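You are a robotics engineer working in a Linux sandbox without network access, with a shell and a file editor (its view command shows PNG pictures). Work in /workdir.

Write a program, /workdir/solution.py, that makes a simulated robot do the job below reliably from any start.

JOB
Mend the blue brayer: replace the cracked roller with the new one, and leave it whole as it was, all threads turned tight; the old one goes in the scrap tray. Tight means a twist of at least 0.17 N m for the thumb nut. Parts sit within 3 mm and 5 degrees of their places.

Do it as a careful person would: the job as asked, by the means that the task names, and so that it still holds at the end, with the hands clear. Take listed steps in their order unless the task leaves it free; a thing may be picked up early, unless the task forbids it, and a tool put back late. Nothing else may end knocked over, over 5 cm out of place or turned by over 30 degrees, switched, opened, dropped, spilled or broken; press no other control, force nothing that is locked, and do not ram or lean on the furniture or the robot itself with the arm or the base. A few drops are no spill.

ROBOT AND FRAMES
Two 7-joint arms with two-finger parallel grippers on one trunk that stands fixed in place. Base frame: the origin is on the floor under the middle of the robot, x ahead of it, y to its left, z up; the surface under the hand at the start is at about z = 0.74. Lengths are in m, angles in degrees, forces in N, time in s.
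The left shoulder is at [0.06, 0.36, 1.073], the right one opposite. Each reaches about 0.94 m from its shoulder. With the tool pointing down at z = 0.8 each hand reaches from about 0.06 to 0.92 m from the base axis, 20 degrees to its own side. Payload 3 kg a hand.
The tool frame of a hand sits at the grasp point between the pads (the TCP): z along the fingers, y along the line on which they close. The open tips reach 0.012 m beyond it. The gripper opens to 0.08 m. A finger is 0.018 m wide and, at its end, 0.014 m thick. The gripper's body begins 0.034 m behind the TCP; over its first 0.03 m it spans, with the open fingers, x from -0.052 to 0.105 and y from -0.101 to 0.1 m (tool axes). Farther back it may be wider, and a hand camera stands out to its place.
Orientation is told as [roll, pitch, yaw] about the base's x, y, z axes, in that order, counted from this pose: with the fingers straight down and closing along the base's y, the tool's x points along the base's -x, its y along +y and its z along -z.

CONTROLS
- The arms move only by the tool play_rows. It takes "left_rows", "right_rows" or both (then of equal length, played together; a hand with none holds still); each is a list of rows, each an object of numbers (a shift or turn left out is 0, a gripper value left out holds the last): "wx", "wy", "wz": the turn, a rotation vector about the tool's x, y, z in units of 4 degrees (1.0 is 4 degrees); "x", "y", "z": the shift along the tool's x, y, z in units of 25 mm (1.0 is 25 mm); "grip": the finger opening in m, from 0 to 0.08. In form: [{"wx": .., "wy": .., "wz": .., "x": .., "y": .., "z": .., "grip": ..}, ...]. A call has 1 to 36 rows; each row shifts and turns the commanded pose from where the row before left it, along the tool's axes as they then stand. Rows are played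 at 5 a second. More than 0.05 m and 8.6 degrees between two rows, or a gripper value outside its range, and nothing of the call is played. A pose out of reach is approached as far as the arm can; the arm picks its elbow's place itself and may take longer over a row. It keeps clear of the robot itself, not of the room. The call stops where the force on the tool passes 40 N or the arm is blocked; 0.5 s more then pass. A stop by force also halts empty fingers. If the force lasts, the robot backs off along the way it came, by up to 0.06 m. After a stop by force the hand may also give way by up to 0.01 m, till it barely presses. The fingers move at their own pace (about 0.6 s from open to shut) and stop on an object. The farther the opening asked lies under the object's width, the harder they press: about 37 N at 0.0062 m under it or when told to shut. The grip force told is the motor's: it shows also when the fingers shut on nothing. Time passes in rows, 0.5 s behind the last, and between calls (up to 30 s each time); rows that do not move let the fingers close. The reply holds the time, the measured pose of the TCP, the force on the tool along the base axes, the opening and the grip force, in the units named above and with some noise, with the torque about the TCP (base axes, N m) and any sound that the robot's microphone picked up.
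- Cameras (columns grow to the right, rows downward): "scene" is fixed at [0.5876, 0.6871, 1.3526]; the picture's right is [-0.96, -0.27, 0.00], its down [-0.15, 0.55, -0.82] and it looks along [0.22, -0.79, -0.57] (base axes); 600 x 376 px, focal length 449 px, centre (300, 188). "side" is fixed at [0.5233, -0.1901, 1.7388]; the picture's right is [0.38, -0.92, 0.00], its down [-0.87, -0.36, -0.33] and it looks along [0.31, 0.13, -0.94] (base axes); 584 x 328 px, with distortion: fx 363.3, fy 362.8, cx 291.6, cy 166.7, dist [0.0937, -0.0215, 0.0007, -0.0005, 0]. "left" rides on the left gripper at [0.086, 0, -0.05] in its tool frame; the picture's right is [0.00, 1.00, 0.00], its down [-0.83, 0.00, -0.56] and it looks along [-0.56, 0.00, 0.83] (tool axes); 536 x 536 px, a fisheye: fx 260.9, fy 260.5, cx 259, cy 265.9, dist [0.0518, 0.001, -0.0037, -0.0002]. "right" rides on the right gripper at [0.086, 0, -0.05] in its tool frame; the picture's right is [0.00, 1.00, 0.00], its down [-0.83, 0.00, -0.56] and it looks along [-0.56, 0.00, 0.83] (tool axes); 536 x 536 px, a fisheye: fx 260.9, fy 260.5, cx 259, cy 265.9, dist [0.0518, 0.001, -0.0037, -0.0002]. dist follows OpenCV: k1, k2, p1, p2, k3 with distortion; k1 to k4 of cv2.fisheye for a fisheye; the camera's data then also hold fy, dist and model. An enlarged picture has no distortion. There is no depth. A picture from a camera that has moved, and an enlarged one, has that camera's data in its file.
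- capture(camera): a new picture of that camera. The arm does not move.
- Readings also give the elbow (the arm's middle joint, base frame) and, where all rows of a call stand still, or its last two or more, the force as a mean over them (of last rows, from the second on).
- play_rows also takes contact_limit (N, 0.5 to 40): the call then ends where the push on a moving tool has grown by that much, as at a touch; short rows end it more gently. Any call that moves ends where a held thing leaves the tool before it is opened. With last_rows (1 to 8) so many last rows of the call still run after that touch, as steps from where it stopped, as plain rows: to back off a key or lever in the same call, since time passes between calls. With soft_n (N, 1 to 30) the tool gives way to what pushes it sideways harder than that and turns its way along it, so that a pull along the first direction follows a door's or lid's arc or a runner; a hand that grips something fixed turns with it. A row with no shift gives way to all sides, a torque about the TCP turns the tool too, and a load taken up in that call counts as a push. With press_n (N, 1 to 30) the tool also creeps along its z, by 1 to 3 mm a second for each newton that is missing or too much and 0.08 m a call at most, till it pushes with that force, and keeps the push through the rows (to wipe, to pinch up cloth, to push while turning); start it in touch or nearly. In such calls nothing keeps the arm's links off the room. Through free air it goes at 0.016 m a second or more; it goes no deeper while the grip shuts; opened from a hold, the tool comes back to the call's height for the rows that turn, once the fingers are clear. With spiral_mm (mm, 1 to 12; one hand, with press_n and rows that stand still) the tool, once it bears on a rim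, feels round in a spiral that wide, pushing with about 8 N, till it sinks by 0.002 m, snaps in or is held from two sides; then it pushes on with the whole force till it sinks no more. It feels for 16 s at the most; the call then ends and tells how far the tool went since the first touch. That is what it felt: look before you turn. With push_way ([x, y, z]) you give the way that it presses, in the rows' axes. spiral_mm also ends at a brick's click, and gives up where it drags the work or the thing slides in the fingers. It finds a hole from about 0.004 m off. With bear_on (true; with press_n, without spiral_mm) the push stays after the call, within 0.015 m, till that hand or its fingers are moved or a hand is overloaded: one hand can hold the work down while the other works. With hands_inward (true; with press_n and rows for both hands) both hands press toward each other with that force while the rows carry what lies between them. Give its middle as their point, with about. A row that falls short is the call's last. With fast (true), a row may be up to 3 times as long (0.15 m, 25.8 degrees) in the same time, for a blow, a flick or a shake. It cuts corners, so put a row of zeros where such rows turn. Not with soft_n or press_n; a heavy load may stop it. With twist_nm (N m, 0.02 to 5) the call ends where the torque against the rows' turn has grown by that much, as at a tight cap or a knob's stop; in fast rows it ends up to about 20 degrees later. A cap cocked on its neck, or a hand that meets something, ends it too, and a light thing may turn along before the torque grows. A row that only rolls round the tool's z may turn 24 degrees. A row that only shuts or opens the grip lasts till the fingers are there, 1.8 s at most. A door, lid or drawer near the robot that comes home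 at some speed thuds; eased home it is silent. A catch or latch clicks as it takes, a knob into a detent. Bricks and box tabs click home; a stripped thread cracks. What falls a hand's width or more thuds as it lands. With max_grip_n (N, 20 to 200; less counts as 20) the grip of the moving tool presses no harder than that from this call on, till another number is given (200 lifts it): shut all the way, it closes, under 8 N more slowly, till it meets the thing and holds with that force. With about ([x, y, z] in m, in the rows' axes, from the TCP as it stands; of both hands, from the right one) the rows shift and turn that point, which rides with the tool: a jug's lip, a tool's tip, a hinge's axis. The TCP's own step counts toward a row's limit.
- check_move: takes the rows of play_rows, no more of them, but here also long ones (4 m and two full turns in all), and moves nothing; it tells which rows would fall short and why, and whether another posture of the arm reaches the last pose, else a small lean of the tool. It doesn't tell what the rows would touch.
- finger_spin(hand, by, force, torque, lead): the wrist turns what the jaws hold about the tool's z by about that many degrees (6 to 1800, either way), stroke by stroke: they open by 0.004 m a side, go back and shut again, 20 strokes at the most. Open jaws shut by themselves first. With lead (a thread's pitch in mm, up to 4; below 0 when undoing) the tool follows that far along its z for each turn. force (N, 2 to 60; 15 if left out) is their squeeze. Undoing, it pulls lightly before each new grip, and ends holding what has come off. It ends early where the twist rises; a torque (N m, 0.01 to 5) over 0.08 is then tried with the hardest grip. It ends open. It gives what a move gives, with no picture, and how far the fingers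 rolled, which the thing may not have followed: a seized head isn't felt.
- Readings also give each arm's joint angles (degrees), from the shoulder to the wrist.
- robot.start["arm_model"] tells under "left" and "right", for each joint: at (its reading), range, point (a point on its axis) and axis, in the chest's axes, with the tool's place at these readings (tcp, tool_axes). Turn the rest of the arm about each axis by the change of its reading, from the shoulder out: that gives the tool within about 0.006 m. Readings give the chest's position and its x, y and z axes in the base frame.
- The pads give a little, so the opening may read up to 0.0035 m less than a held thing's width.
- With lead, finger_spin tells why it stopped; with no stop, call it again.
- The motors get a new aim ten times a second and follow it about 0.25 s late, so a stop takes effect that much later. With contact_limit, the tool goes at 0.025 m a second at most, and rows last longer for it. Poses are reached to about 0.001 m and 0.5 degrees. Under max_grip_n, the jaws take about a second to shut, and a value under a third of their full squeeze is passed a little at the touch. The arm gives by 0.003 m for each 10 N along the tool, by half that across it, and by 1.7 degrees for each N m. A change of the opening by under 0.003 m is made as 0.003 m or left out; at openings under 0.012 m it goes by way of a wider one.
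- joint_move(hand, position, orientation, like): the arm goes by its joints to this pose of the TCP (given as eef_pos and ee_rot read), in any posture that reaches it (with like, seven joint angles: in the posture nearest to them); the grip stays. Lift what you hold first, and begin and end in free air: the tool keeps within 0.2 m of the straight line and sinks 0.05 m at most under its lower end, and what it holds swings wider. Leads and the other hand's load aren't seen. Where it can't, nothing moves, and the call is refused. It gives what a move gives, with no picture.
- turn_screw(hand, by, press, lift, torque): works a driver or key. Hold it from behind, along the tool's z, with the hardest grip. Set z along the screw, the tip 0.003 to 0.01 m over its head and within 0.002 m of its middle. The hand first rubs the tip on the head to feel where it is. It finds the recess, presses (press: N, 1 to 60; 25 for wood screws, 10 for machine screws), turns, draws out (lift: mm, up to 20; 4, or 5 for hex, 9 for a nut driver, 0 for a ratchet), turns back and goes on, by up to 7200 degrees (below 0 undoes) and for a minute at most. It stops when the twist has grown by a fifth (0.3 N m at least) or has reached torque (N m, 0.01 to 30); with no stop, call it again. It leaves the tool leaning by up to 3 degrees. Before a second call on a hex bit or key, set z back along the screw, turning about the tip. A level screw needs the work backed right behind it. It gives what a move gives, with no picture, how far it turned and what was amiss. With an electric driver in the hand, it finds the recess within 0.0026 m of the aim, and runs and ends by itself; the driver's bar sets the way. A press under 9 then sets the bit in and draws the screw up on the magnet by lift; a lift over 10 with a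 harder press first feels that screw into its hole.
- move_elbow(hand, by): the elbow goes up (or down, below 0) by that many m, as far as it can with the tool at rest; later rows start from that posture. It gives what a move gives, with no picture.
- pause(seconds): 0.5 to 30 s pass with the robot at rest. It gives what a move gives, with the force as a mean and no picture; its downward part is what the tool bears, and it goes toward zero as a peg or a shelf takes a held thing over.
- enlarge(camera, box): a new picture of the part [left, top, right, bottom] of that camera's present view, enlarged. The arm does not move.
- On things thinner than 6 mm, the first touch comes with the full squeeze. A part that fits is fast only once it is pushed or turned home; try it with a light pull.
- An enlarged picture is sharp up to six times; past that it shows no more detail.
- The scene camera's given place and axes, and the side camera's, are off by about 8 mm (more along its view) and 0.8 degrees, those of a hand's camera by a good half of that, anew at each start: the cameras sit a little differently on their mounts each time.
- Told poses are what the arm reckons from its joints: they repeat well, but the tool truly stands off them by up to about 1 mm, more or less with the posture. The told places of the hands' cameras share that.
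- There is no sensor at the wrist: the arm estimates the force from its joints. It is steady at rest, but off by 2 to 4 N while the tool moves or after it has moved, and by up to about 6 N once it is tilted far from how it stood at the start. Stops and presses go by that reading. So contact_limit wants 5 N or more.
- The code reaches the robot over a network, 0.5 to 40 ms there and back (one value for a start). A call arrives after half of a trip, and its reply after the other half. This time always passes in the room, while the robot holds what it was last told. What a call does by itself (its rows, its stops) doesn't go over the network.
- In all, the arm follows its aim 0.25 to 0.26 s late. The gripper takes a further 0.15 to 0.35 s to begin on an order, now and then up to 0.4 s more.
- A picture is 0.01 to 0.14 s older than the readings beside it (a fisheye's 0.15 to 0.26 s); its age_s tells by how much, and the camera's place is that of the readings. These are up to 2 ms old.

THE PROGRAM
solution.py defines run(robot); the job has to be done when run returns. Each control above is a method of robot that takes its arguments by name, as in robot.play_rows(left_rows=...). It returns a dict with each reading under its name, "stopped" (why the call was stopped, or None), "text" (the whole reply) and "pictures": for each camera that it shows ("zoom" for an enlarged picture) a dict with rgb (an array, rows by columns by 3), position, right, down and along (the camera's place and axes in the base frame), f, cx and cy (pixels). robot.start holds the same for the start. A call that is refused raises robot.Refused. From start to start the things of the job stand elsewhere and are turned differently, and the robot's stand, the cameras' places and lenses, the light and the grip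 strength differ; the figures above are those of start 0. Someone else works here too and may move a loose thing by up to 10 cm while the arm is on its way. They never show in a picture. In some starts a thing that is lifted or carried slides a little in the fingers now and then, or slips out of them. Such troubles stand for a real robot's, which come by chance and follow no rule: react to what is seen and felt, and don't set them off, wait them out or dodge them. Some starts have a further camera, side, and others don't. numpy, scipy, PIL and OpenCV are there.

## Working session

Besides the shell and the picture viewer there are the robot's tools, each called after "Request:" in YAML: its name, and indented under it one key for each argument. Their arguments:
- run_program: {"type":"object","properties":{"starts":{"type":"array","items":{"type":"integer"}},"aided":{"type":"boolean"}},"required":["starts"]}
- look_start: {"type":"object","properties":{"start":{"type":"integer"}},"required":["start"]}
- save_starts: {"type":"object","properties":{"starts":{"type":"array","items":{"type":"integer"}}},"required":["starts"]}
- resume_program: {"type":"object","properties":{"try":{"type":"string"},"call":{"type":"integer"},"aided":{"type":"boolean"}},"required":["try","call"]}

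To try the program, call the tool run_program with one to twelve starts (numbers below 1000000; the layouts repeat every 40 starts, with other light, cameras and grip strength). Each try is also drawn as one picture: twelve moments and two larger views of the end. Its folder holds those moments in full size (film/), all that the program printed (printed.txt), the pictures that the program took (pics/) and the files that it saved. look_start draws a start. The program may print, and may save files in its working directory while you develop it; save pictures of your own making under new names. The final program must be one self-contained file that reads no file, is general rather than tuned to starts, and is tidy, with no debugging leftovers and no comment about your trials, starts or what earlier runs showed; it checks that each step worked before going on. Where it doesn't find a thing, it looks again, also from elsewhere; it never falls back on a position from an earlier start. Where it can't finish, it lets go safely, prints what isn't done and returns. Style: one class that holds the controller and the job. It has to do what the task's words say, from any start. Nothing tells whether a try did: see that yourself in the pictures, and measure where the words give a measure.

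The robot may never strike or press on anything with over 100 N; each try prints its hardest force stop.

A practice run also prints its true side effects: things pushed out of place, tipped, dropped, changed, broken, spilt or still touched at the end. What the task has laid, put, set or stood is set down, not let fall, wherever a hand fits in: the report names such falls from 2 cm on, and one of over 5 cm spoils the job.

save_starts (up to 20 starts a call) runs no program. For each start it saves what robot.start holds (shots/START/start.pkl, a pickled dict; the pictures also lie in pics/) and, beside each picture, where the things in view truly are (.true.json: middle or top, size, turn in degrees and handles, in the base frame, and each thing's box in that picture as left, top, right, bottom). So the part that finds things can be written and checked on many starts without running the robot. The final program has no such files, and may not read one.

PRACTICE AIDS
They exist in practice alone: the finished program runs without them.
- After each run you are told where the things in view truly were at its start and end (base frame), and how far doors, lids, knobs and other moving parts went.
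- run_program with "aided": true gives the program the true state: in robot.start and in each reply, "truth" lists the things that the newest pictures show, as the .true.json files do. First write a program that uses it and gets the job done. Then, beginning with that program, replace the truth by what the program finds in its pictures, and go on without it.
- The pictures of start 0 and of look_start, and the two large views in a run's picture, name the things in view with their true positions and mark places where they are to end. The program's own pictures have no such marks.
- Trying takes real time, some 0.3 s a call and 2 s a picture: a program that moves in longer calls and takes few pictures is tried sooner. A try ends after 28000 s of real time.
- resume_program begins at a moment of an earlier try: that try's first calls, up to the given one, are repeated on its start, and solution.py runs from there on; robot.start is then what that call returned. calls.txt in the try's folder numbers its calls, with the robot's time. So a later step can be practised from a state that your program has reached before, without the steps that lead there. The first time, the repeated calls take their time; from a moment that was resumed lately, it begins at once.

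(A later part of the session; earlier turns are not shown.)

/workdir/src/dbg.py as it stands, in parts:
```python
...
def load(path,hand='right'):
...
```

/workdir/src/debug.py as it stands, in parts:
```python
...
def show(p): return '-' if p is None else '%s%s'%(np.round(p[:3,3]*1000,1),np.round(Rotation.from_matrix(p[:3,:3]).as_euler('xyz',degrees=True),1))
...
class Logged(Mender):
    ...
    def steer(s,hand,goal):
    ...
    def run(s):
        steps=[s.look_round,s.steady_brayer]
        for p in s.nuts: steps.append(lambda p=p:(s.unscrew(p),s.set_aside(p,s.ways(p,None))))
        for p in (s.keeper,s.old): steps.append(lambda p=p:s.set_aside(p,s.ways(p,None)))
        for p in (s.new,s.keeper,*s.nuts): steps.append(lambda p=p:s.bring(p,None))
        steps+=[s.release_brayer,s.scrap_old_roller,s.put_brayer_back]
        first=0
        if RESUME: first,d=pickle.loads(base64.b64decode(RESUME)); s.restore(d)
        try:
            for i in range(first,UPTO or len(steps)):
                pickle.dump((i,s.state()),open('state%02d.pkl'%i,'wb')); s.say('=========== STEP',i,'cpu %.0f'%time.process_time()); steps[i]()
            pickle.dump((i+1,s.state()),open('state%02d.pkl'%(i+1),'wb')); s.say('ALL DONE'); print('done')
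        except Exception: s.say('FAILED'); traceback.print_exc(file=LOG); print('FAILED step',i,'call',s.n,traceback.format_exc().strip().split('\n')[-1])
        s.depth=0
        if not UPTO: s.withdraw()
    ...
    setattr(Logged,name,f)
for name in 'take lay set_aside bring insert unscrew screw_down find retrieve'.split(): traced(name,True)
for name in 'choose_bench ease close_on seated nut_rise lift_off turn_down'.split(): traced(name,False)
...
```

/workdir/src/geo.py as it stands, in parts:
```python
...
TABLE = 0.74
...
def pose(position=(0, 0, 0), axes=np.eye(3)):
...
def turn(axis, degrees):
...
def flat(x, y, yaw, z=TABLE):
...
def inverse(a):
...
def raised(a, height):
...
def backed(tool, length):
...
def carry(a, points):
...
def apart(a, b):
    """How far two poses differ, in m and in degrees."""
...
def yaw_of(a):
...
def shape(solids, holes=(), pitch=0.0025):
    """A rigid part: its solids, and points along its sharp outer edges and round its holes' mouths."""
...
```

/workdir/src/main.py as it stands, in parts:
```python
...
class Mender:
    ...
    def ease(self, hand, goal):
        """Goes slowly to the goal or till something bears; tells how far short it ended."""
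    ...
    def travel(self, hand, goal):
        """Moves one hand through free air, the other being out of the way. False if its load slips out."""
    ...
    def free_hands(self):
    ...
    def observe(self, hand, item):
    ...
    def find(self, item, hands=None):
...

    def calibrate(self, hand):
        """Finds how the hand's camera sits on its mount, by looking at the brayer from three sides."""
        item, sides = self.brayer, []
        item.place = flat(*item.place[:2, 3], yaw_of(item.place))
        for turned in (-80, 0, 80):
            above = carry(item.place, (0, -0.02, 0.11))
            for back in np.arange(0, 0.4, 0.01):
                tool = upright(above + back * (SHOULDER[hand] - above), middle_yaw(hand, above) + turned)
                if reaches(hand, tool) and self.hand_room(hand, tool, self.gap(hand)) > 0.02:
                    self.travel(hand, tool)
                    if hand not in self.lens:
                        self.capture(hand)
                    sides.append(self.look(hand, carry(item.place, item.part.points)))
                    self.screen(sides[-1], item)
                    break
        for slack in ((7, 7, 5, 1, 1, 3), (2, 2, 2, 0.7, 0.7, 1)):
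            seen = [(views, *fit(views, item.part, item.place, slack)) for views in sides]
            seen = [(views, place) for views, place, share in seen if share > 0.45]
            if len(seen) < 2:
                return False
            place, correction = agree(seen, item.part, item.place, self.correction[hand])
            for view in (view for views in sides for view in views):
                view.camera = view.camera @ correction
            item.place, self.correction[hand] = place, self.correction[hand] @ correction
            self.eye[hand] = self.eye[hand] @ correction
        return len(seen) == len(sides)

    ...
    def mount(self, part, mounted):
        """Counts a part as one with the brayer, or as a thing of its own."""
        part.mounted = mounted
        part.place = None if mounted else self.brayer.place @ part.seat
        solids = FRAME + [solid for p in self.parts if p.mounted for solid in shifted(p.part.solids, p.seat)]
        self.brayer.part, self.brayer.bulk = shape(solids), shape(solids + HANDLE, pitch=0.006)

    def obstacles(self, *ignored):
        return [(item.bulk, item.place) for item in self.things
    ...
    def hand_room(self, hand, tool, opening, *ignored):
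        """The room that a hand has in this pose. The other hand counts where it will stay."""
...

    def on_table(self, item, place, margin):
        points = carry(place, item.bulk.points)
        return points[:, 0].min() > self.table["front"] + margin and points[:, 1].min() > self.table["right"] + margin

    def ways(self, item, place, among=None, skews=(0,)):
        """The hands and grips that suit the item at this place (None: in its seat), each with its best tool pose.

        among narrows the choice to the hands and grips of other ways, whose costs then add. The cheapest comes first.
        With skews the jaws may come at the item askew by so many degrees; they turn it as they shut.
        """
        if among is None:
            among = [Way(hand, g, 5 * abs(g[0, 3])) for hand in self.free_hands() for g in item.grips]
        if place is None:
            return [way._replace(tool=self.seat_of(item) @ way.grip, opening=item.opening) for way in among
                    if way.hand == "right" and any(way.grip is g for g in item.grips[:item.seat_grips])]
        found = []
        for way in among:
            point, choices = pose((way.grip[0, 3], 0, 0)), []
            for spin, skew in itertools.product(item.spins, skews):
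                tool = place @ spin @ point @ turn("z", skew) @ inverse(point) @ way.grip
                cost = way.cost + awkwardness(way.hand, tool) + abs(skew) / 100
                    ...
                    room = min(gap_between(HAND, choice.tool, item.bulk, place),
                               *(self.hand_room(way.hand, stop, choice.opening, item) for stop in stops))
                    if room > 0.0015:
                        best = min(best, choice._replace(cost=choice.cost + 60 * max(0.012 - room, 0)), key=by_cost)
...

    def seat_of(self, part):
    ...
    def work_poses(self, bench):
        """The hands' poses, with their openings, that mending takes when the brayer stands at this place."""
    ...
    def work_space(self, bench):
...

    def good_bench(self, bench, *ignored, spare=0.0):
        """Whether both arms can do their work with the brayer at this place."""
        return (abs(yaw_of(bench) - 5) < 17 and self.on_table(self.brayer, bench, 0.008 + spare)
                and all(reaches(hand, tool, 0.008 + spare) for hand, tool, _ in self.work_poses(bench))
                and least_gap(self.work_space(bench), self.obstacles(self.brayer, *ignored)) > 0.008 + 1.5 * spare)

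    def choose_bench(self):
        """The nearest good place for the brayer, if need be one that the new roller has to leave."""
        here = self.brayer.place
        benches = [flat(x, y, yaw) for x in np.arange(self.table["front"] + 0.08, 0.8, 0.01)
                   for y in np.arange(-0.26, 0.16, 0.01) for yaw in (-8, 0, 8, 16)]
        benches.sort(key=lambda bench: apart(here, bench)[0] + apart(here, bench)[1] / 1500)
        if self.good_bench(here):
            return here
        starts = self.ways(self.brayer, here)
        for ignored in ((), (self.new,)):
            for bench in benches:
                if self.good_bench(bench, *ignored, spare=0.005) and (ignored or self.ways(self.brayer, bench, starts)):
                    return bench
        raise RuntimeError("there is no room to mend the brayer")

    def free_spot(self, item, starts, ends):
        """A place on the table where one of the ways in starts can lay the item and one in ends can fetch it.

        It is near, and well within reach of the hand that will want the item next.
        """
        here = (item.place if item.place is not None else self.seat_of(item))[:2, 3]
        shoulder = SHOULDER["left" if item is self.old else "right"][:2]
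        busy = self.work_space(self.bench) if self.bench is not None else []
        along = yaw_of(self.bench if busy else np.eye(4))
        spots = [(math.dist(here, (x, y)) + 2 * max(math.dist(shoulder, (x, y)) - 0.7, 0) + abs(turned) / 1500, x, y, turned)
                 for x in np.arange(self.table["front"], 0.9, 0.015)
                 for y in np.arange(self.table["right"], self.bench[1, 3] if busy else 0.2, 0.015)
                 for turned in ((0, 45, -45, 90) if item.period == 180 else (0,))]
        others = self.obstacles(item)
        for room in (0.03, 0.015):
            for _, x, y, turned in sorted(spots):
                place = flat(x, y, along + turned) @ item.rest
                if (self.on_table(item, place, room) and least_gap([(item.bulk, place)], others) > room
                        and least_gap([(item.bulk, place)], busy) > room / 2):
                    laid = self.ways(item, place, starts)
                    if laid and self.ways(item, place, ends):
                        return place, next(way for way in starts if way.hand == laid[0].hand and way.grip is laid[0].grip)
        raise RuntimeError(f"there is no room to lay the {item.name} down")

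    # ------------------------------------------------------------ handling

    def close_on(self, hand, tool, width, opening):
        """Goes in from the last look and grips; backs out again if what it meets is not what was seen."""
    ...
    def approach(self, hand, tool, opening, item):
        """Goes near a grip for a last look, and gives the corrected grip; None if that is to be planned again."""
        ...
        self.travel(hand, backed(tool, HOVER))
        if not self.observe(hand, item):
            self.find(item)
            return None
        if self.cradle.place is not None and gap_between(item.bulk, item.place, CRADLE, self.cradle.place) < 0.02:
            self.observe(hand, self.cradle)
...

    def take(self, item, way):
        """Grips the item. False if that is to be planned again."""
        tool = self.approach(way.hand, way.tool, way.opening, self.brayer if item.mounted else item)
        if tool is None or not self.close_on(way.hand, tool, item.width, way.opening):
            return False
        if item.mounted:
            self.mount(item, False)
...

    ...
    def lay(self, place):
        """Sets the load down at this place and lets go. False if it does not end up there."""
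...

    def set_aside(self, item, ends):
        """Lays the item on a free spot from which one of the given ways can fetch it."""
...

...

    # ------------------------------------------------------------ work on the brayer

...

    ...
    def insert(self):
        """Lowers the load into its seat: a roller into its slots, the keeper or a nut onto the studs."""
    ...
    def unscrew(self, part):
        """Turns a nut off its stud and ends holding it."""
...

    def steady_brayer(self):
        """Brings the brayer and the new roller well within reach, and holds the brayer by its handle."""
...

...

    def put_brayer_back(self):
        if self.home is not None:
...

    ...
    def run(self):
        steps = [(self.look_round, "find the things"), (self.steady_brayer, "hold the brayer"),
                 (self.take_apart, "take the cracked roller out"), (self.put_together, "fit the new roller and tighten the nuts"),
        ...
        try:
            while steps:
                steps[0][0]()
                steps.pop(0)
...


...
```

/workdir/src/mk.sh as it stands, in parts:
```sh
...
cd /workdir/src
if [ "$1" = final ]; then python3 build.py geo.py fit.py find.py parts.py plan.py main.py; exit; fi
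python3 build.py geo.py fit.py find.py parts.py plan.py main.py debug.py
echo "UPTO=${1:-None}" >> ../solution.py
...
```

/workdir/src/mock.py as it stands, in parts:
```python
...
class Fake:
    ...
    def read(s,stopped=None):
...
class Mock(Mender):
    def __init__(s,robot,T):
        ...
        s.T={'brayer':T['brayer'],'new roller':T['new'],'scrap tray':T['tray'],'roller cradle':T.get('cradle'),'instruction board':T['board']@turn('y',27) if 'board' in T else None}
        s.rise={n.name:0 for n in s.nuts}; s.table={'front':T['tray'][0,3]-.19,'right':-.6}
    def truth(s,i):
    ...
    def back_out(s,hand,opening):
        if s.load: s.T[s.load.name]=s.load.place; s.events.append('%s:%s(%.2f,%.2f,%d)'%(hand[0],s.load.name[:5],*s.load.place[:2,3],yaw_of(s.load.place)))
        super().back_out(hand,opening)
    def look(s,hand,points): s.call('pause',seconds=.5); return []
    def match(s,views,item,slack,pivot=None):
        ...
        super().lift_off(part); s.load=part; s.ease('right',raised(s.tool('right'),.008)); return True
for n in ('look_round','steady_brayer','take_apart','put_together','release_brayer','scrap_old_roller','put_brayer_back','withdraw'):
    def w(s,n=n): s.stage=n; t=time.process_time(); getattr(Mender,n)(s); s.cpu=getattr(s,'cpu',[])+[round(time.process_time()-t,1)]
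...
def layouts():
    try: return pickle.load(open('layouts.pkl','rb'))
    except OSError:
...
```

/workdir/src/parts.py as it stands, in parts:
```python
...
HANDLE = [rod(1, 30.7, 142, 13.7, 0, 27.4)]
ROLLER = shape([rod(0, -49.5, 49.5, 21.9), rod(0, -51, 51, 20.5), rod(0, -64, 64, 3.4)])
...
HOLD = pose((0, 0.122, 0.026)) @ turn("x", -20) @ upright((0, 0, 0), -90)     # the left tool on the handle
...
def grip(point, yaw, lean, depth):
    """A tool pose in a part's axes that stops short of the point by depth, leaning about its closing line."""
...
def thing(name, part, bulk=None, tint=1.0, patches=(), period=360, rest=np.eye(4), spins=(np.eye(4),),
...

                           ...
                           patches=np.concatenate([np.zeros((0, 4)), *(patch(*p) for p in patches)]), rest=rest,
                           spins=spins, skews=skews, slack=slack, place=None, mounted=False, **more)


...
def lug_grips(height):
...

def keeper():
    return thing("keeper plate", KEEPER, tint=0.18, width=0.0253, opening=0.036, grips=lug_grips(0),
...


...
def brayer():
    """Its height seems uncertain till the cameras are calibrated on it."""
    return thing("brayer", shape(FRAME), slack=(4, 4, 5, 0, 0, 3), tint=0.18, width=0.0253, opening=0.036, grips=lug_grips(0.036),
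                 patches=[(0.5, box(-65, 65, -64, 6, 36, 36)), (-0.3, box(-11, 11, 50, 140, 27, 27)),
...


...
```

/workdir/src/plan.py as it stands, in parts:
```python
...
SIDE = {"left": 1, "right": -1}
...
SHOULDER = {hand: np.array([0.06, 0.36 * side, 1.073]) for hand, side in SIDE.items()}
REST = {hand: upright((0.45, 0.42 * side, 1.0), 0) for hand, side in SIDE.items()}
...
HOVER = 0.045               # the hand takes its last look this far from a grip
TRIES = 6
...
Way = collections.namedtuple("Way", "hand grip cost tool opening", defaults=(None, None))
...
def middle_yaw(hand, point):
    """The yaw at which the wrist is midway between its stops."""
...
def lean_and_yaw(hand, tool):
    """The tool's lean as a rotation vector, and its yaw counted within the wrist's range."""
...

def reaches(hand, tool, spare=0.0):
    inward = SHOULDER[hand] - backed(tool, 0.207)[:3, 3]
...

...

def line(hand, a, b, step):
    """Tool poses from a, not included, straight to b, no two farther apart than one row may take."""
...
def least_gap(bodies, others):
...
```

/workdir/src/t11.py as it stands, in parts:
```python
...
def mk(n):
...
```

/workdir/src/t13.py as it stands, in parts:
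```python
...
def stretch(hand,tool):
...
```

View /workdir/view/a.png

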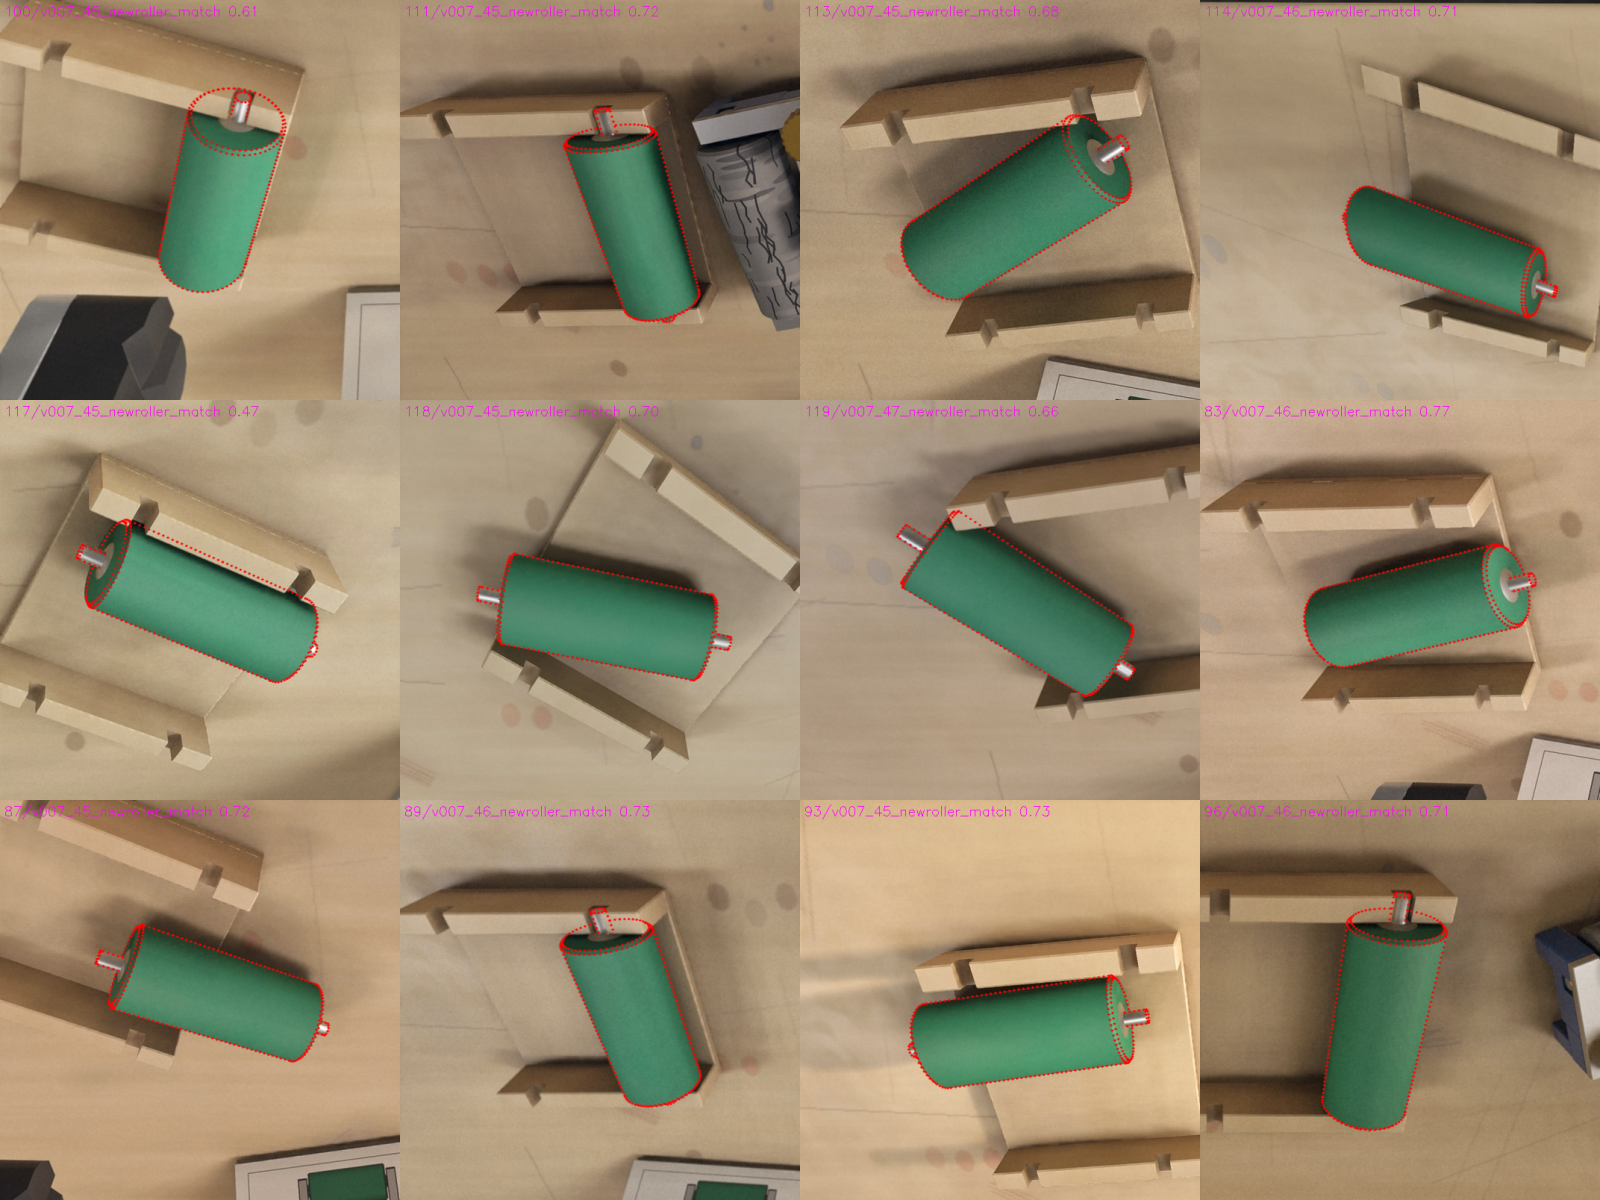

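```bash
cd /workdir/src; cp main.py old/main_a.py; python3 - <<'E'
s=open('plan.py').read()
a=s.index('def reaches('); b=s.index('def line(')
s=s[:a]+'''def stretch(hand, tool):
    """How far the wrist is from the shoulder."""
    inward = SHOULDER[hand] - backed(tool, 0.207)[:3, 3]
    across = inward - (inward @ tool[:3, 2]) * tool[:3, 2]
    return np.linalg.norm(inward - 0.088 * across / np.linalg.norm(across))


def reaches(hand, tool, spare=0.0):
    return stretch(hand, tool) < 0.697 - spare and abs(lean_and_yaw(hand, tool)[1] - middle_yaw(hand, tool[:3, 3])) < 145


def awkwardness(hand, tool):
    lean, yaw = lean_and_yaw(hand, tool)
    return (0.6 * np.linalg.norm(lean) + abs(yaw - middle_yaw(hand, tool[:3, 3]) - 45 * SIDE[hand]) / 1500
            + 10 * max(stretch(hand, tool) - 0.675, 0))


def plain_ways(hands, grips):
    return [Way(hand, g, 5 * abs(g[0, 3])) for hand in hands for g in grips]


def seat_ways(part):
    """The ways in which the right hand can fit a part."""
    return plain_ways(["right"], part.grips[:part.seat_grips])


'''+s[b:]
open('plan.py','w').write(s)

s=open('parts.py').read()
s=s.replace("place=None, mounted=False, **more","place=None, mounted=False, room=0.0015, **more")
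s=s.replace("width=0.0253, opening=0.036, grips=lug_grips(0.036),","width=0.026, opening=0.036,")
s=s.replace('''def keeper():''','''WHOLE_GRIPS = lug_grips(0.036)      # on the brayer: by the keeper's lug while that is fast, else by the handle's root
OPENED_GRIPS = [grip((0, 0.045, 0.0274), yaw, lean, 0.003) for lean in (0, -18, 18) for yaw in (90, 270)]
CAGES = [grip((0, 0, 0), 0, lean, depth) for depth in (0.017, 0.022, 0.026) for lean in (0, 25)]    # over a roller's top


def keeper():''')
open('parts.py','w').write(s)

s=open('main.py').read()
s=s.replace('''shape(solids + HANDLE, pitch=0.006)
''','''shape(solids + HANDLE, pitch=0.006)
        self.brayer.grips = WHOLE_GRIPS if all(p.mounted for p in self.nuts) else OPENED_GRIPS
''')
a=s.index('        if among is None:'); b=s.index('        found = []\n        for way in among')
s=s[:a]+'''        among = plain_ways(self.free_hands(), item.grips) if among is None else among
        spins, ignored = item.spins, [item]
        if place is None:
            place, spins, ignored = self.seat_of(item), [np.eye(4)], [item, self.brayer]
            among = [way for way in among if any(way.grip is g for g in item.grips[:item.seat_grips])]
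'''+s[b:]
s=s.replace("itertools.product(item.spins, skews)","itertools.product(spins, skews)")
s=s.replace("self.hand_room(way.hand, stop, choice.opening, item) for stop","self.hand_room(way.hand, stop, choice.opening, *ignored) for stop")
s=s.replace("if room > 0.0015:","if room > item.room:")
s=s.replace("abs(yaw_of(bench) - 5) < 17","abs(yaw_of(bench)) < 36")
a=s.index('    def choose_bench('); b=s.index('    # ------------------------------------------------------------ handling')
s=s[:a]+'''    def choose_bench(self):
        """The nearest good place for the brayer, if need be one that the new roller has to leave."""
        here = self.brayer.place
        if self.good_bench(here):
            return here
        benches = [flat(x, y, yaw) for x in np.arange(self.table["front"] + 0.08, 0.8, 0.01)
                   for y in np.arange(-0.26, 0.16, 0.01) for yaw in range(-30, 31, 10)]
        benches = [bench for bench in benches if self.good_bench(bench, self.new, spare=0.005, reach_only=True)]
        benches.sort(key=lambda bench: math.dist(here[:2, 3], bench[:2, 3]) + abs(yaw_of(bench)) / 2000)
        starts = self.ways(self.brayer, here)
        for ignored, spare in (((), 0.005), ((self.new,), 0.005), ((self.new,), 0.001)):
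            for bench in benches:
                if self.good_bench(bench, *ignored, spare=spare) and (ignored or self.ways(self.brayer, bench, starts)):
                    return bench
        raise RuntimeError("there is no room to mend the brayer")

    def free_spot(self, item, starts, ends):
        """A place on the table where one of the ways in starts can lay the item and one in ends can fetch it.

        It is near, roomy and easily reached; the way that lays the item is given with it.
        """
        here = (item.place if item.place is not None else self.seat_of(item))[:2, 3]
        shoulders = [SHOULDER[hand][:2] for hand in (starts[0].hand, ends[0].hand)]
        busy = self.work_space(self.bench) if self.bench is not None else []
        spots = [(0.3 * math.dist(here, (x, y)) + sum(2 * max(math.dist(s, (x, y)) - 0.7, 0) for s in shoulders), x, y)
                 for x in np.arange(self.table["front"] + 0.03, 0.9, 0.02)
                 for y in np.arange(self.table["right"] + 0.03, self.bench[1, 3] - 0.05 if busy else 0.25, 0.02)]
        others, options = self.obstacles(item), []
        for (cost, x, y), yaw in itertools.product(sorted(spots), range(0, min(item.period, 180), 30)):
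            if options and (cost > min(options, key=by_cost).cost - 0.1 or len(options) > 30):
                break
            place = flat(x, y, yaw) @ item.rest
            body = [(item.bulk, place)]
            room = min(self.table_room(item, place) - 0.005, least_gap(body, others), least_gap(body, busy) + 0.005)
            laid = self.ways(item, place, starts) if room > 0.012 else []
            fetched = self.ways(item, place, ends) if laid else []
            if fetched:
                way = next(way for way in starts if way.hand == laid[0].hand and way.grip is laid[0].grip)
                options.append(SimpleNamespace(cost=cost + laid[0].cost + fetched[0].cost + 10 * (0.04 - room),
                                               place=place, way=way))
        if not options:
            raise RuntimeError(f"there is no room to lay the {item.name} down")
        return min(options, key=by_cost)

'''+s[b:]
s=s.replace('''    def on_table(self, item, place, margin):
        points = carry(place, item.bulk.points)
        return points[:, 0].min() > self.table["front"] + margin and points[:, 1].min() > self.table["right"] + margin
''','''    def table_room(self, item, place):
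        """How far the item would lie from the table's edges."""
        return (carry(place, item.bulk.points)[:, :2] - (self.table["front"], self.table["right"])).min()
''')
a=s.index('    def good_bench('); b=s.index('    def choose_bench(')
s=s[:a]+'''    def good_bench(self, bench, *ignored, spare=0.0):
        """Whether both arms can do their work with the brayer at this place."""
        return (abs(yaw_of(bench)) < 36 and self.table_room(self.brayer, bench) > 0.008 + spare
                and all(reaches(hand, tool, 0.008 + spare) for hand, tool, _ in self.work_poses(bench))
                and least_gap(self.work_space(bench), self.obstacles(self.brayer, *ignored)) > 0.006 + 1.5 * spare)

'''+s[b:]
s=s.replace("        benches = [bench for bench in benches if self.good_bench(bench, self.new, spare=0.005, reach_only=True)]\n","")
s=s.replace('''        if tool is None or not self.close_on(way.hand, tool, item.width, way.opening):
            return False
''','''        if tool is None:
            return False
        if not self.close_on(way.hand, tool, item.width, way.opening):
            item.room += 0.001
            return False
''')
a=s.index('    def set_aside('); b=s.index('    # ------------------------------------------------------------ work on the brayer')
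s=s[:a]+'''    def roll_clear(self, item):
        """Rolls a roller between the open fingertips away from what leaves no room to grip it."""
        cages = self.ways(item, item.place, plain_ways(self.free_hands(), CAGES)) if item.part is ROLLER else []
        for shift in (0.016, -0.016, 0.026, -0.026, 0.04, -0.04):
            place = item.place @ pose((0, shift, 0))
            if cages and least_gap([(item.bulk, raised(place, 0.004))], self.obstacles(item)) > 0.002 and self.ways(item, place):
                way = min(cages, key=lambda way: way.cost + 40 * way.grip[2, 3])
                tool = self.approach(way.hand, way.tool, way.opening, item)
                if tool is not None:
                    self.steer(way.hand, backed(tool, HOVER))
                    self.ease(way.hand, tool)
                    self.ease(way.hand, pose(item.place[:3, 1] * (shift + math.copysign(0.007, shift))) @ tool)
                    self.back_out(way.hand, way.opening)
                    item.place = item.place @ pose((0, shift, 0))
                    self.confirm(way.hand, item)
                return
        raise RuntimeError(f"no hand can get at the {item.name}")

    def set_aside(self, item, ends):
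        """Lays the item on a free spot from which one of the given ways can fetch it."""
        for _ in range(TRIES):
            if self.load:
                if self.lay(self.free_spot(item, [Way(self.carrier, inverse(self.grasp), 0)], ends).place):
                    return
                continue
            starts = self.ways(item, item.place) or self.ways(item, item.place, skews=item.skews)
            if not starts:
                self.roll_clear(item)
                continue
            spot = self.free_spot(item, starts[:6], ends[:6])
            if self.take(item, spot.way) and self.lay(spot.place):
                return
        raise RuntimeError(f"the {item.name} would not be set aside")

    def bring(self, item, goal):
        """Takes the item to the goal (None: its seat), by way of a free spot if no one grip suits both ends."""
        for _ in range(TRIES):
            if item.mounted and not self.steadied:
                self.bench_brayer()
            ends = self.ways(item, goal)
            if not ends:
                raise RuntimeError(f"no hand can put the {item.name} where it belongs")
            starts = self.ways(item, item.place, ends)
            if not starts:
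                self.set_aside(item, ends)
            elif self.take(item, starts[0]) and (self.insert() if goal is None else self.lay(goal)):
                return
        raise RuntimeError(f"the {item.name} would not go where it belongs")

'''+s[b:]
s=s.replace('''        if not self.observe(hand, item):
            self.find(item)
        return apart(item.place, place)[0] < 0.015''','''        self.confirm(hand, item)
        return apart(item.place, place)[0] < 0.015''')
s=s.replace('''        if not self.observe(hand, item):
            self.find(item)
            return None
''','''        if not self.confirm(hand, item):
            return None
''')
s=s.replace('''    def calibrate(self, hand):''','''    def confirm(self, hand, item):
        """Looks whether the item is where it should be; if not, it is found anew."""
        if self.observe(hand, item):
            return True
        self.find(item)
        return False

    def calibrate(self, hand):''')
a=s.index('    def steady_brayer('); b=s.index('    def put_brayer_back(')
s=s[:a]+'''    def bench_brayer(self):
        """Brings the brayer and the new roller to where the work can be done."""
        for _ in range(TRIES):
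            self.bench, ends = self.choose_bench(), seat_ways(self.new)
            if (least_gap([(self.new.bulk, self.new.place)], self.work_space(self.bench)) < 0.005
                    or self.new.place[1, 3] > self.bench[1, 3] - 0.03 or not self.ways(self.new, self.new.place, ends)):
                self.set_aside(self.new, ends)
            if self.bench is self.brayer.place:
                return
            ways = self.ways(self.brayer, self.brayer.place, self.ways(self.brayer, self.bench))
            if ways and self.take(self.brayer, ways[0]):
                self.home = self.home if self.home is not None else self.brayer.place
                self.lay(self.bench)
        raise RuntimeError("the brayer cannot be placed for the work")

    def steady_brayer(self):
        for _ in range(TRIES):
            self.bench_brayer()
            tool = self.approach("left", self.bench @ HOLD, 0.05, self.brayer)
            if tool is not None and self.close_on("left", tool, 0.0273, 0.05):
                self.steadied = True
                return
        raise RuntimeError("the brayer cannot be held for the work")

    def release_brayer(self):
        self.travel("right", REST["right"])
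        self.steadied = False
        self.back_out("left", 0.05)

    def open_brayer(self):
        self.steady_brayer()
        for part in self.nuts:
            self.unscrew(part)
            self.set_aside(part, seat_ways(part))
        self.set_aside(self.keeper, seat_ways(self.keeper))
        self.release_brayer()

    def scrap_old_roller(self):
        self.bring(self.old, self.tray.place @ raised(self.old.rest, 0.004))

    def close_brayer(self):
        self.steady_brayer()
        for part in (self.new, self.keeper, *self.nuts):
            self.bring(part, None)
        self.release_brayer()

'''+s[b:]
s=s.replace('''busy = self.work_space(self.bench) if self.bench is not None else []''','''busy = [] if item in (self.old, self.brayer) else self.work_space(self.bench)''').replace("item in (self.old, self.brayer)","item is self.old or item is self.brayer")
a=s.index('        steps = [(self.look_round'); b=s.index('        try:\n            while steps')
s=s[:a]+'''        steps = [(self.look_round, "find the things"), (self.open_brayer, "take the thumb nuts and the keeper plate off"),
                 (self.scrap_old_roller, "put the cracked roller in the scrap tray"),
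                 (self.close_brayer, "fit the new roller, the keeper plate and the thumb nuts"),
                 (self.put_brayer_back, "put the brayer back")]
'''+s[b:]
open('main.py','w').write(s)

s=open('mock.py').read()
s=s.replace("('look_round','steady_brayer','take_apart','put_together','release_brayer','scrap_old_roller','put_brayer_back','withdraw')","('look_round','open_brayer','scrap_old_roller','close_brayer','put_brayer_back')")
s=s.replace("'right':-.6}","'right':T['tray'][1,3]-.80}")
s=s.replace("s.T[s.load.name]=s.load.place;","s.T[s.load.name]=flat(*s.load.place[:2,3],yaw_of(s.load.place),s.load.place[2,3]+.0015 if s.load.part is ROLLER else TABLE);")
s=s.replace("    def look(s,hand","    def roll_clear(s,item): s.events.append('ROLL'); s.rolling=True; super().roll_clear(item); s.rolling=False\n    def confirm(s,hand,item):\n        if getattr(s,'rolling',0): s.T[item.name]=item.place\n        return super().confirm(hand,item)\n    def look(s,hand")
s=s.replace("s.events.append('%s:%s(%.2f,%.2f,%d)'%(hand[0],s.load.name[:5],*s.load.place[:2,3],yaw_of(s.load.place)))","s.events.append('%s:%s(%.2f,%.2f,%d)'%(hand[0],s.load.name[:3],*s.load.place[:2,3],yaw_of(s.load.place))) if s.stage!='close_brayer' or np.linalg.norm(s.load.place[:2,3]-s.brayer.place[:2,3])>.05 else 0")
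open('mock.py','w').write(s)
s=open('debug.py').read()
a=s.index('        steps=[s.look_round'); b=s.index('        first=0')
s=s[:a]+'''        steps=[s.look_round,s.steady_brayer]
        for p in s.nuts: steps.append(lambda p=p:(s.unscrew(p),s.set_aside(p,seat_ways(p))))
        steps+=[lambda:(s.set_aside(s.keeper,seat_ways(s.keeper)),s.release_brayer()),s.scrap_old_roller,s.steady_brayer]
        for p in (s.new,s.keeper,*s.nuts): steps.append(lambda p=p:s.bring(p,None))
        steps+=[s.release_brayer,s.put_brayer_back]
'''+s[b:]
s=s.replace("find retrieve'","find retrieve roll_clear'")
open('debug.py','w').write(s)
import pickle,glob
from mock import *
L=layouts()
for f in glob.glob('../runs/025_start*/state01.pkl'):
    n=int(f.split('start')[1].split('/')[0])%40; P=pickle.load(open(f,'rb'))[1]['places']
    L[n]['cradle']=P[-1]; L[n]['board']=P[0]@turn('y',-27)
    if n!=37: L[n]['new']=P[4]
pickle.dump(L,open('layouts.pkl','wb'))
E
cat > allmock.sh <<'E'
export OMP_NUM_THREADS=1 OPENBLAS_NUM_THREADS=1; cd /workdir/src
(timeout 570 python3 mock.py $(seq 0 19) > m0.txt 2>&1 &  timeout 570 python3 mock.py $(seq 20 39) > m1.txt 2>&1; wait); cat m0.txt m1.txt | sed 's/The brayer is mended.*/OK/; s/Not done.*//; s/0\.\([0-9][0-9]\)/\1/g; s/ calls [0-9]*//; s/ {}//; s/ front//' | awk '/^==/{printf "%s", $0; next}{print}' | tr -s ' ' > m.txt
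E
bash allmock.sh; sed 's/r:nea[^ ]* r:far[^ ]* //' m.txt
```

```text
== 0 B(78,-12,-17) N(94,-28,-37) 62 OK r:new(73,-47,150) r:bra(74,-13,20) r:kee(65,-45,90) r:cra(67,09,89) l:cra(81,20,2) r:bra(78,-12,-17) | t 805 cpu [0.1, 5.2, 3.5, 0.6, 0.0]
== 1 B(66,10,-29) N(69,-12,13) 52 Stopped: the brayer cannot be placed for the work. r:bra(64,09,-10) r:kee(75,-28,0) l:cra(71,35,3) | t 422 cpu [0.1, 3.6, 0.5]
== 2 B(63,-17,-5) N(82,-10,105) 52 OK r:new(77,-24,29) r:bra(63,-18,-9) r:kee(67,-52,0) r:cra(59,00,89) l:cra(71,15,3) r:bra(63,-17,-4) | t 794 cpu [0.1, 8.5, 3.9, 0.6, 0.0]
== 3 B(76,-06,-53) N(81,-37,105) 62 Stopped: the brayer cannot be placed for the work. r:bra(72,-06,-9) r:kee(73,-51,0) r:cra(67,09,89) l:cra(81,20,2) | t 459 cpu [0.1, 2.8, 6.6]
== 4 B(71,-15,4) N(75,-28,-21) 52 Stopped: the brayer cannot be placed for the work. r:bra(68,-11,-9) r:kee(71,-52,0) r:cra(59,00,89) l:cra(71,15,3) | t 449 cpu [0.1, 5.0, 3.4]
== 5 B(73,-00,-23) N(69,-17,162) 57 OK l:bra(68,00,29) r:kee(70,-42,0) r:cra(66,08,29) l:cra(76,25,3) l:bra(73,-00,-23) | t 773 cpu [0.1, 3.9, 5.9, 0.5, 0.0]
== 6 B(62,-15,1) N(78,-20,-131) 52 OK l:bra(62,-15,-10) r:kee(69,-47,0) r:cra(61,07,-29) l:cra(71,20,3) l:bra(62,-15,1) | t 765 cpu [0.1, 3.7, 3.5, 0.6, 0.0]
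== 7 B(78,-05,9) N(86,-26,60) 57 OK r:bra(73,-08,-9) r:kee(66,-34,90) r:cra(64,04,89) l:cra(76,25,3) r:bra(78,-05,9) | t 775 cpu [0.1, 2.3, 2.3, 0.5, 0.0]
== 8 B(77,02,46) N(77,-23,119) 52 Stopped: the brayer cannot be placed for the work. l:bra(69,-01,0) r:kee(61,-20,0) r:cra(59,10,89) l:cra(71,25,3) | t 446 cpu [0.1, 2.3, 2.9]
== 9 B(71,-15,-59) N(79,-39,0) 57 OK r:bra(71,-15,20) r:kee(72,-54,0) r:cra(62,06,89) l:cra(76,15,3) r:bra(71,-15,-59) | t 772 cpu [0.1, 2.5, 4.4, 0.6, 0.0]
== 10 B(69,-09,48) N(71,-28,15) 52 Stopped: the brayer cannot be placed for the work. r:bra(69,-09,-9) r:kee(71,-50,0) r:cra(61,00,59) l:cra(71,15,3) | t 451 cpu [0.1, 3.2, 3.7]
== 11 B(69,-11,40) N(84,09,-111) 52 OK l:new(57,-20,-90) r:bra(69,-11,9) r:kee(63,-44,0) r:cra(59,-02,89) l:cra(71,25,3) r:bra(69,-11,41) | t 813 cpu [0.1, 5.5, 2.7, 0.6, 0.0]
== 12 B(71,-09,-19) N(83,-22,-4) 57 Stopped: the brayer cannot be placed for the work. r:bra(71,-07,0) r:kee(72,-47,0) r:cra(62,03,89) l:cra(76,20,3) | t 449 cpu [0.1, 3.1, 3.9]
== 13 B(72,01,-27) N(71,-30,98) 52 Stopped: the brayer cannot be placed for the work. r:new(73,-40,0) r:bra(69,00,-10) r:kee(61,-12,0) l:cra(71,25,2) | t 438 cpu [0.1, 4.9, 0.5]
== 14 B(75,-01,-7) N(57,-08,89) 52 OK r:bra(70,-03,0) r:kee(71,-37,0) r:cra(59,09,89) l:cra(71,30,3) r:bra(75,-01,-6) | t 781 cpu [0.1, 3.7, 2.7, 0.6, 0.0]
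== 15 B(74,-03,0) N(77,-17,-161) 52 OK r:bra(71,-06,-19) r:kee(71,-42,0) r:cra(61,04,59) l:cra(71,25,3) r:bra(74,-03,0) | t 773 cpu [0.1, 3.1, 3.2, 0.7, 0.0]
== 16 B(75,05,-64) N(76,-11,0) 57 Stopped: the brayer cannot be placed for the work. l:bra(67,04,-9) r:kee(74,-27,0) l:cra(76,30,3) | t 426 cpu [0.1, 3.4, 0.5]
== 17 B(69,-01,-15) N(64,-16,-38) 57 OK l:bra(68,-01,20) r:kee(70,-42,0) r:cra(62,20,89) l:cra(76,25,2) l:bra(69,-01,-15) | t 771 cpu [0.1, 3.5, 7.1, 0.5, 0.0]
== 18 B(70,-19,6) N(88,-07,52) 62 OK r:new(73,-47,-30) r:bra(70,-19,0) r:kee(81,-49,89) r:cra(69,05,89) l:cra(81,20,2) r:bra(70,-19,6) | t 811 cpu [0.1, 5.3, 1.9, 0.6, 0.0]
== 19 B(64,-00,-34) N(80,-24,-33) 52 OK r:kee(61,-25,59) l:cra(71,30,3) | t 713 cpu [0.1, 1.8, 0.4, 0.6, 0.0]
== 20 B(78,-13,31) N(90,-33,160) 62 OK r:new(73,-39,59) r:bra(74,-13,0) r:kee(73,-49,0) r:cra(67,05,89) l:cra(81,20,2) r:bra(78,-13,31) | t 791 cpu [0.1, 4.3, 3.2, 0.5, 0.0]
== 21 B(79,11,42) N(77,-06,161) 62 OK r:new(73,-32,0) l:bra(70,-03,0) r:kee(81,-34,60) r:cra(67,18,89) l:cra(81,35,3) l:bra(79,11,42) | t 799 cpu [0.1, 8.0, 3.9, 0.6, 0.0]
== 22 B(74,-01,31) N(65,-21,-89) 57 OK r:bra(70,-04,20) r:kee(74,-44,0) r:cra(62,16,89) l:cra(76,25,3) r:bra(74,-01,31) | t 782 cpu [0.1, 4.0, 6.6, 0.6, 0.0]
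== 23 B(64,-14,-34) N(87,-15,92) 52 OK r:new(75,-47,0) r:bra(64,-14,-19) r:kee(61,-51,0) r:cra(59,01,89) l:cra(71,20,3) r:bra(64,-14,-34) | t 798 cpu [0.1, 6.4, 2.6, 0.6, 0.0]
== 24 B(66,-16,-29) N(60,-29,-8) 52 OK r:bra(66,-16,20) r:kee(69,-52,0) r:cra(65,02,0) l:cra(71,15,3) r:bra(66,-16,-30) | t 777 cpu [0.1, 4.9, 5.3, 0.7, 0.0]
== 25 B(73,-10,-22) N(58,-27,-74) 52 Stopped: the brayer cannot be placed for the work. r:bra(73,-10,0) r:kee(73,-52,0) r:cra(63,-02,59) l:cra(71,15,3) | t 456 cpu [0.1, 2.5, 2.9]
== 26 B(73,-18,19) N(86,-21,-91) 57 OK r:new(62,-36,89) r:kee(72,-56,0) r:cra(66,02,29) l:cra(76,15,3) | t 762 cpu [0.1, 5.8, 2.7, 0.5, 0.0]
== 27 B(70,-02,-38) N(62,-18,15) 52 OK r:bra(69,-02,29) r:kee(71,-42,0) r:cra(57,02,89) l:cra(71,25,3) r:bra(70,-02,-38) | t 783 cpu [0.1, 4.5, 5.8, 0.6, 0.0]
== 28 B(76,01,5) N(78,-13,3) 57 OK l:bra(70,-01,-20) r:kee(70,-37,0) l:cra(76,30,2) l:bra(76,01,4) | t 741 cpu [0.1, 3.2, 0.5, 0.7, 0.0]
== 29 B(69,-02,1) N(82,09,-96) 57 OK l:new(62,-16,-89) l:bra(69,-02,19) r:kee(70,-42,0) r:cra(62,20,90) l:cra(76,25,2) l:bra(69,-02,0) | t 795 cpu [0.1, 6.4, 8.5, 0.5, 0.0]
== 30 B(73,-10,-21) N(74,-23,179) 57 OK r:bra(69,-11,-20) r:kee(72,-47,0) r:cra(64,03,89) l:cra(76,20,3) r:bra(73,-10,-20) | t 778 cpu [0.1, 3.5, 2.3, 0.6, 0.0]
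== 31 B(75,-23,10) N(76,-34,1) 52 OK r:bra(67,-23,-9) r:kee(67,-52,0) r:cra(63,-04,30) l:cra(71,15,3) r:bra(75,-23,11) | t 772 cpu [0.1, 3.7, 2.1, 0.6, 0.0]
== 32 B(66,-08,-13) N(77,-27,-9) 52 OK r:kee(73,-18,0) r:cra(59,06,89) l:cra(71,25,3) | t 728 cpu [0.1, 2.9, 2.4, 0.6, 0.0]
== 33 B(73,-10,25) N(80,-31,123) 57 OK r:bra(72,-10,-9) r:kee(68,-42,0) r:cra(64,04,89) l:cra(76,25,3) r:bra(73,-10,25) | t 775 cpu [0.1, 2.6, 2.0, 0.7, 0.0]
== 34 B(66,-00,10) N(64,-35,71) 52 Stopped: the brayer cannot be placed for the work. ROLL r:new(63,-46,0) l:bra(66,00,0) r:kee(61,-16,0) l:cra(71,25,2) | t 448 cpu [0.1, 5.6, 0.5]
== 35 B(76,-03,42) N(68,-19,171) 57 OK r:bra(71,-06,29) r:kee(74,-47,0) r:cra(68,03,30) l:cra(76,20,3) r:bra(76,-03,42) | t 776 cpu [0.1, 3.7, 8.0, 0.7, 0.0]
== 36 B(77,-05,37) N(68,-21,-9) 57 OK r:bra(72,-08,29) r:kee(74,-47,0) r:cra(62,11,89) l:cra(76,20,3) r:bra(77,-05,36) | t 783 cpu [0.1, 3.8, 5.1, 0.7, 0.0]
== 37 B(69,07,-9) N(81,-14,63) 57 Stopped: no hand can get at the new roller. ROLL | t 53 cpu [0.1]
== 38 B(67,02,-40) N(72,-20,78) 52 Stopped: the brayer cannot be placed for the work. r:bra(67,02,-20) r:kee(67,-32,0) l:cra(71,25,3) | t 423 cpu [0.1, 2.9, 0.6]
== 39 B(75,05,-9) N(80,-33,48) 57 OK l:bra(70,00,-29) r:kee(64,-37,90) l:cra(76,30,3) l:bra(75,05,-8) | t 744 cpu [0.1, 2.6, 0.4, 0.6, 0.0]
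```

```bash
cd /workdir/src; cat > t18.py <<'E'
from t11 import *
for n in (8,1):
  m=mk(n); m.open_brayer(); m.scrap_old_roller(); b=m.brayer.place
  print([(h,round(stretch(h,t),3)) for h,t,_ in m.work_poses(b)],m.table_room(m.brayer,b))
  for it in m.things:
    if it.place is not None and it is not m.brayer: print(it.name,show(it.place),round(1000*least_gap(m.work_space(b),[(it.bulk,it.place)])))
  print(m.good_bench(b), m.ways(m.new,m.new.place,seat_ways(m.new))[:1])
m=mk(37); it=m.new
try: m.bench_brayer()
except Exception as e: print(e)
print(show(it.place),show(m.cradle.place),m.events)
print([(w.cost,show(w.grip)) for w in m.ways(it,it.place,plain_ways(['right'],CAGES))])
for shift in (0.016, -0.016, 0.026, -0.026, 0.04, -0.04):
    place = it.place @ pose((0, shift, 0)); print(shift,least_gap([(it.bulk, raised(place, 0.004))], m.obstacles(it)),len(m.ways(it,place)),stretch('right',place@it.grips[0]))
E
python3 t18.py
```

```text
[('left', np.float64(0.579)), ('right', np.float64(0.592)), ('right', np.float64(0.635)), ('right', np.float64(0.593)), ('right', np.float64(0.593)), ('right', np.float64(0.593)), ('right', np.float64(0.68)), ('right', np.float64(0.68)), ('right', np.float64(0.68))] 0.10499999999999998
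instruction board [ 922.61 -140.06  740.  ] mm  rpy [ 0. 27. 12.] 40
scrap tray [710. 250. 740.] mm  rpy [0. 0. 3.] 17
cracked roller [710.  250.  765.9] mm  rpy [0. 0. 3.] -7
new roller [ 768. -231.  765.] mm  rpy [  0.   0. 119.] 27
keeper plate [ 610. -200.  740.] mm  rpy [0. 0. 0.] 32
near thumb nut [570. -60. 740.] mm  rpy [ 0.  0. 30.] 40
far thumb nut [ 630. -140.  740.] mm  rpy [ 0.  0. 30.] 31
roller cradle [ 755. -325.  740.] mm  rpy [  0.   0. -12.] 40
False [Way(hand='right', grip=array([[-1.  ,  0.  ,  0.  ,  0.  ],
       [ 0.  ,  1.  ,  0.  ,  0.  ],
       [ 0.  ,  0.  , -1.  ,  0.01],
       [ 0.  ,  0.  ,  0.  ,  1.  ]]), cost=np.float64(0.15228824327615725), tool=array([[-0.48,  0.86, -0.15,  0.77],
       [ 0.87,  0.48, -0.08, -0.23],
       [-0.  , -0.17, -0.98,  0.77],
       [ 0.  ,  0.  ,  0.  ,  1.  ]]), opening=0.056)]
[('left', np.float64(0.542)), ('right', np.float64(0.573)), ('right', np.float64(0.647)), ('right', np.float64(0.617)), ('right', np.float64(0.617)), ('right', np.float64(0.617)), ('right', np.float64(0.683)), ('right', np.float64(0.683)), ('right', np.float64(0.683))] 0.04600272583835796
instruction board [871.08  94.39 739.39] mm  rpy [-0.54 27.09 -5.22] 40
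scrap tray [710. 350. 740.] mm  rpy [0. 0. 3.] 15
cracked roller [710.  350.  765.9] mm  rpy [0. 0. 3.] -6
new roller [ 695. -121.  770.] mm  rpy [ 0.  0. 14.] 40
keeper plate [ 750. -280.  740.] mm  rpy [0. 0. 0.] 40
near thumb nut [570. -20. 740.] mm  rpy [ 0.  0. 60.] 25
far thumb nut [690. -40. 740.] mm  rpy [ 0.  0. 90.] 40
roller cradle [ 705. -160.  740.] mm  rpy [ 0.  0. 14.] 40
False [Way(hand='right', grip=array([[-1.  ,  0.  ,  0.  ,  0.  ],
       [ 0.  ,  1.  ,  0.  ,  0.  ],
       [ 0.  ,  0.  , -1.  ,  0.01],
       [ 0.  ,  0.  ,  0.  ,  1.  ]]), cost=np.float64(0.004416820700314247), tool=array([[-0.97, -0.24,  0.  ,  0.69],
       [-0.24,  0.97,  0.  , -0.12],
       [ 0.  ,  0.  , -1.  ,  0.78],
       [ 0.  ,  0.  ,  0.  ,  1.  ]]), opening=0.056)]
no hand can get at the new roller
[ 813. -145.  768.] mm  rpy [ 0.  0. 63.] [ 833.38 -165.04  740.  ] mm  rpy [  0.    -0.   154.27] ['ROLL']
[]
0.016 -0.011652079180055744 10 0.6896198762382193
-0.016 0.004322916284259253 0 0.7128429942673709
0.026 -0.020943689931686268 10 0.6824918607975564
-0.026 0.004322916289153227 2 0.7202233967781451
0.04 -0.020330518854122032 11 0.6726214490043718
-0.04 0.004322916296004746 0 0.7306495465874886
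```

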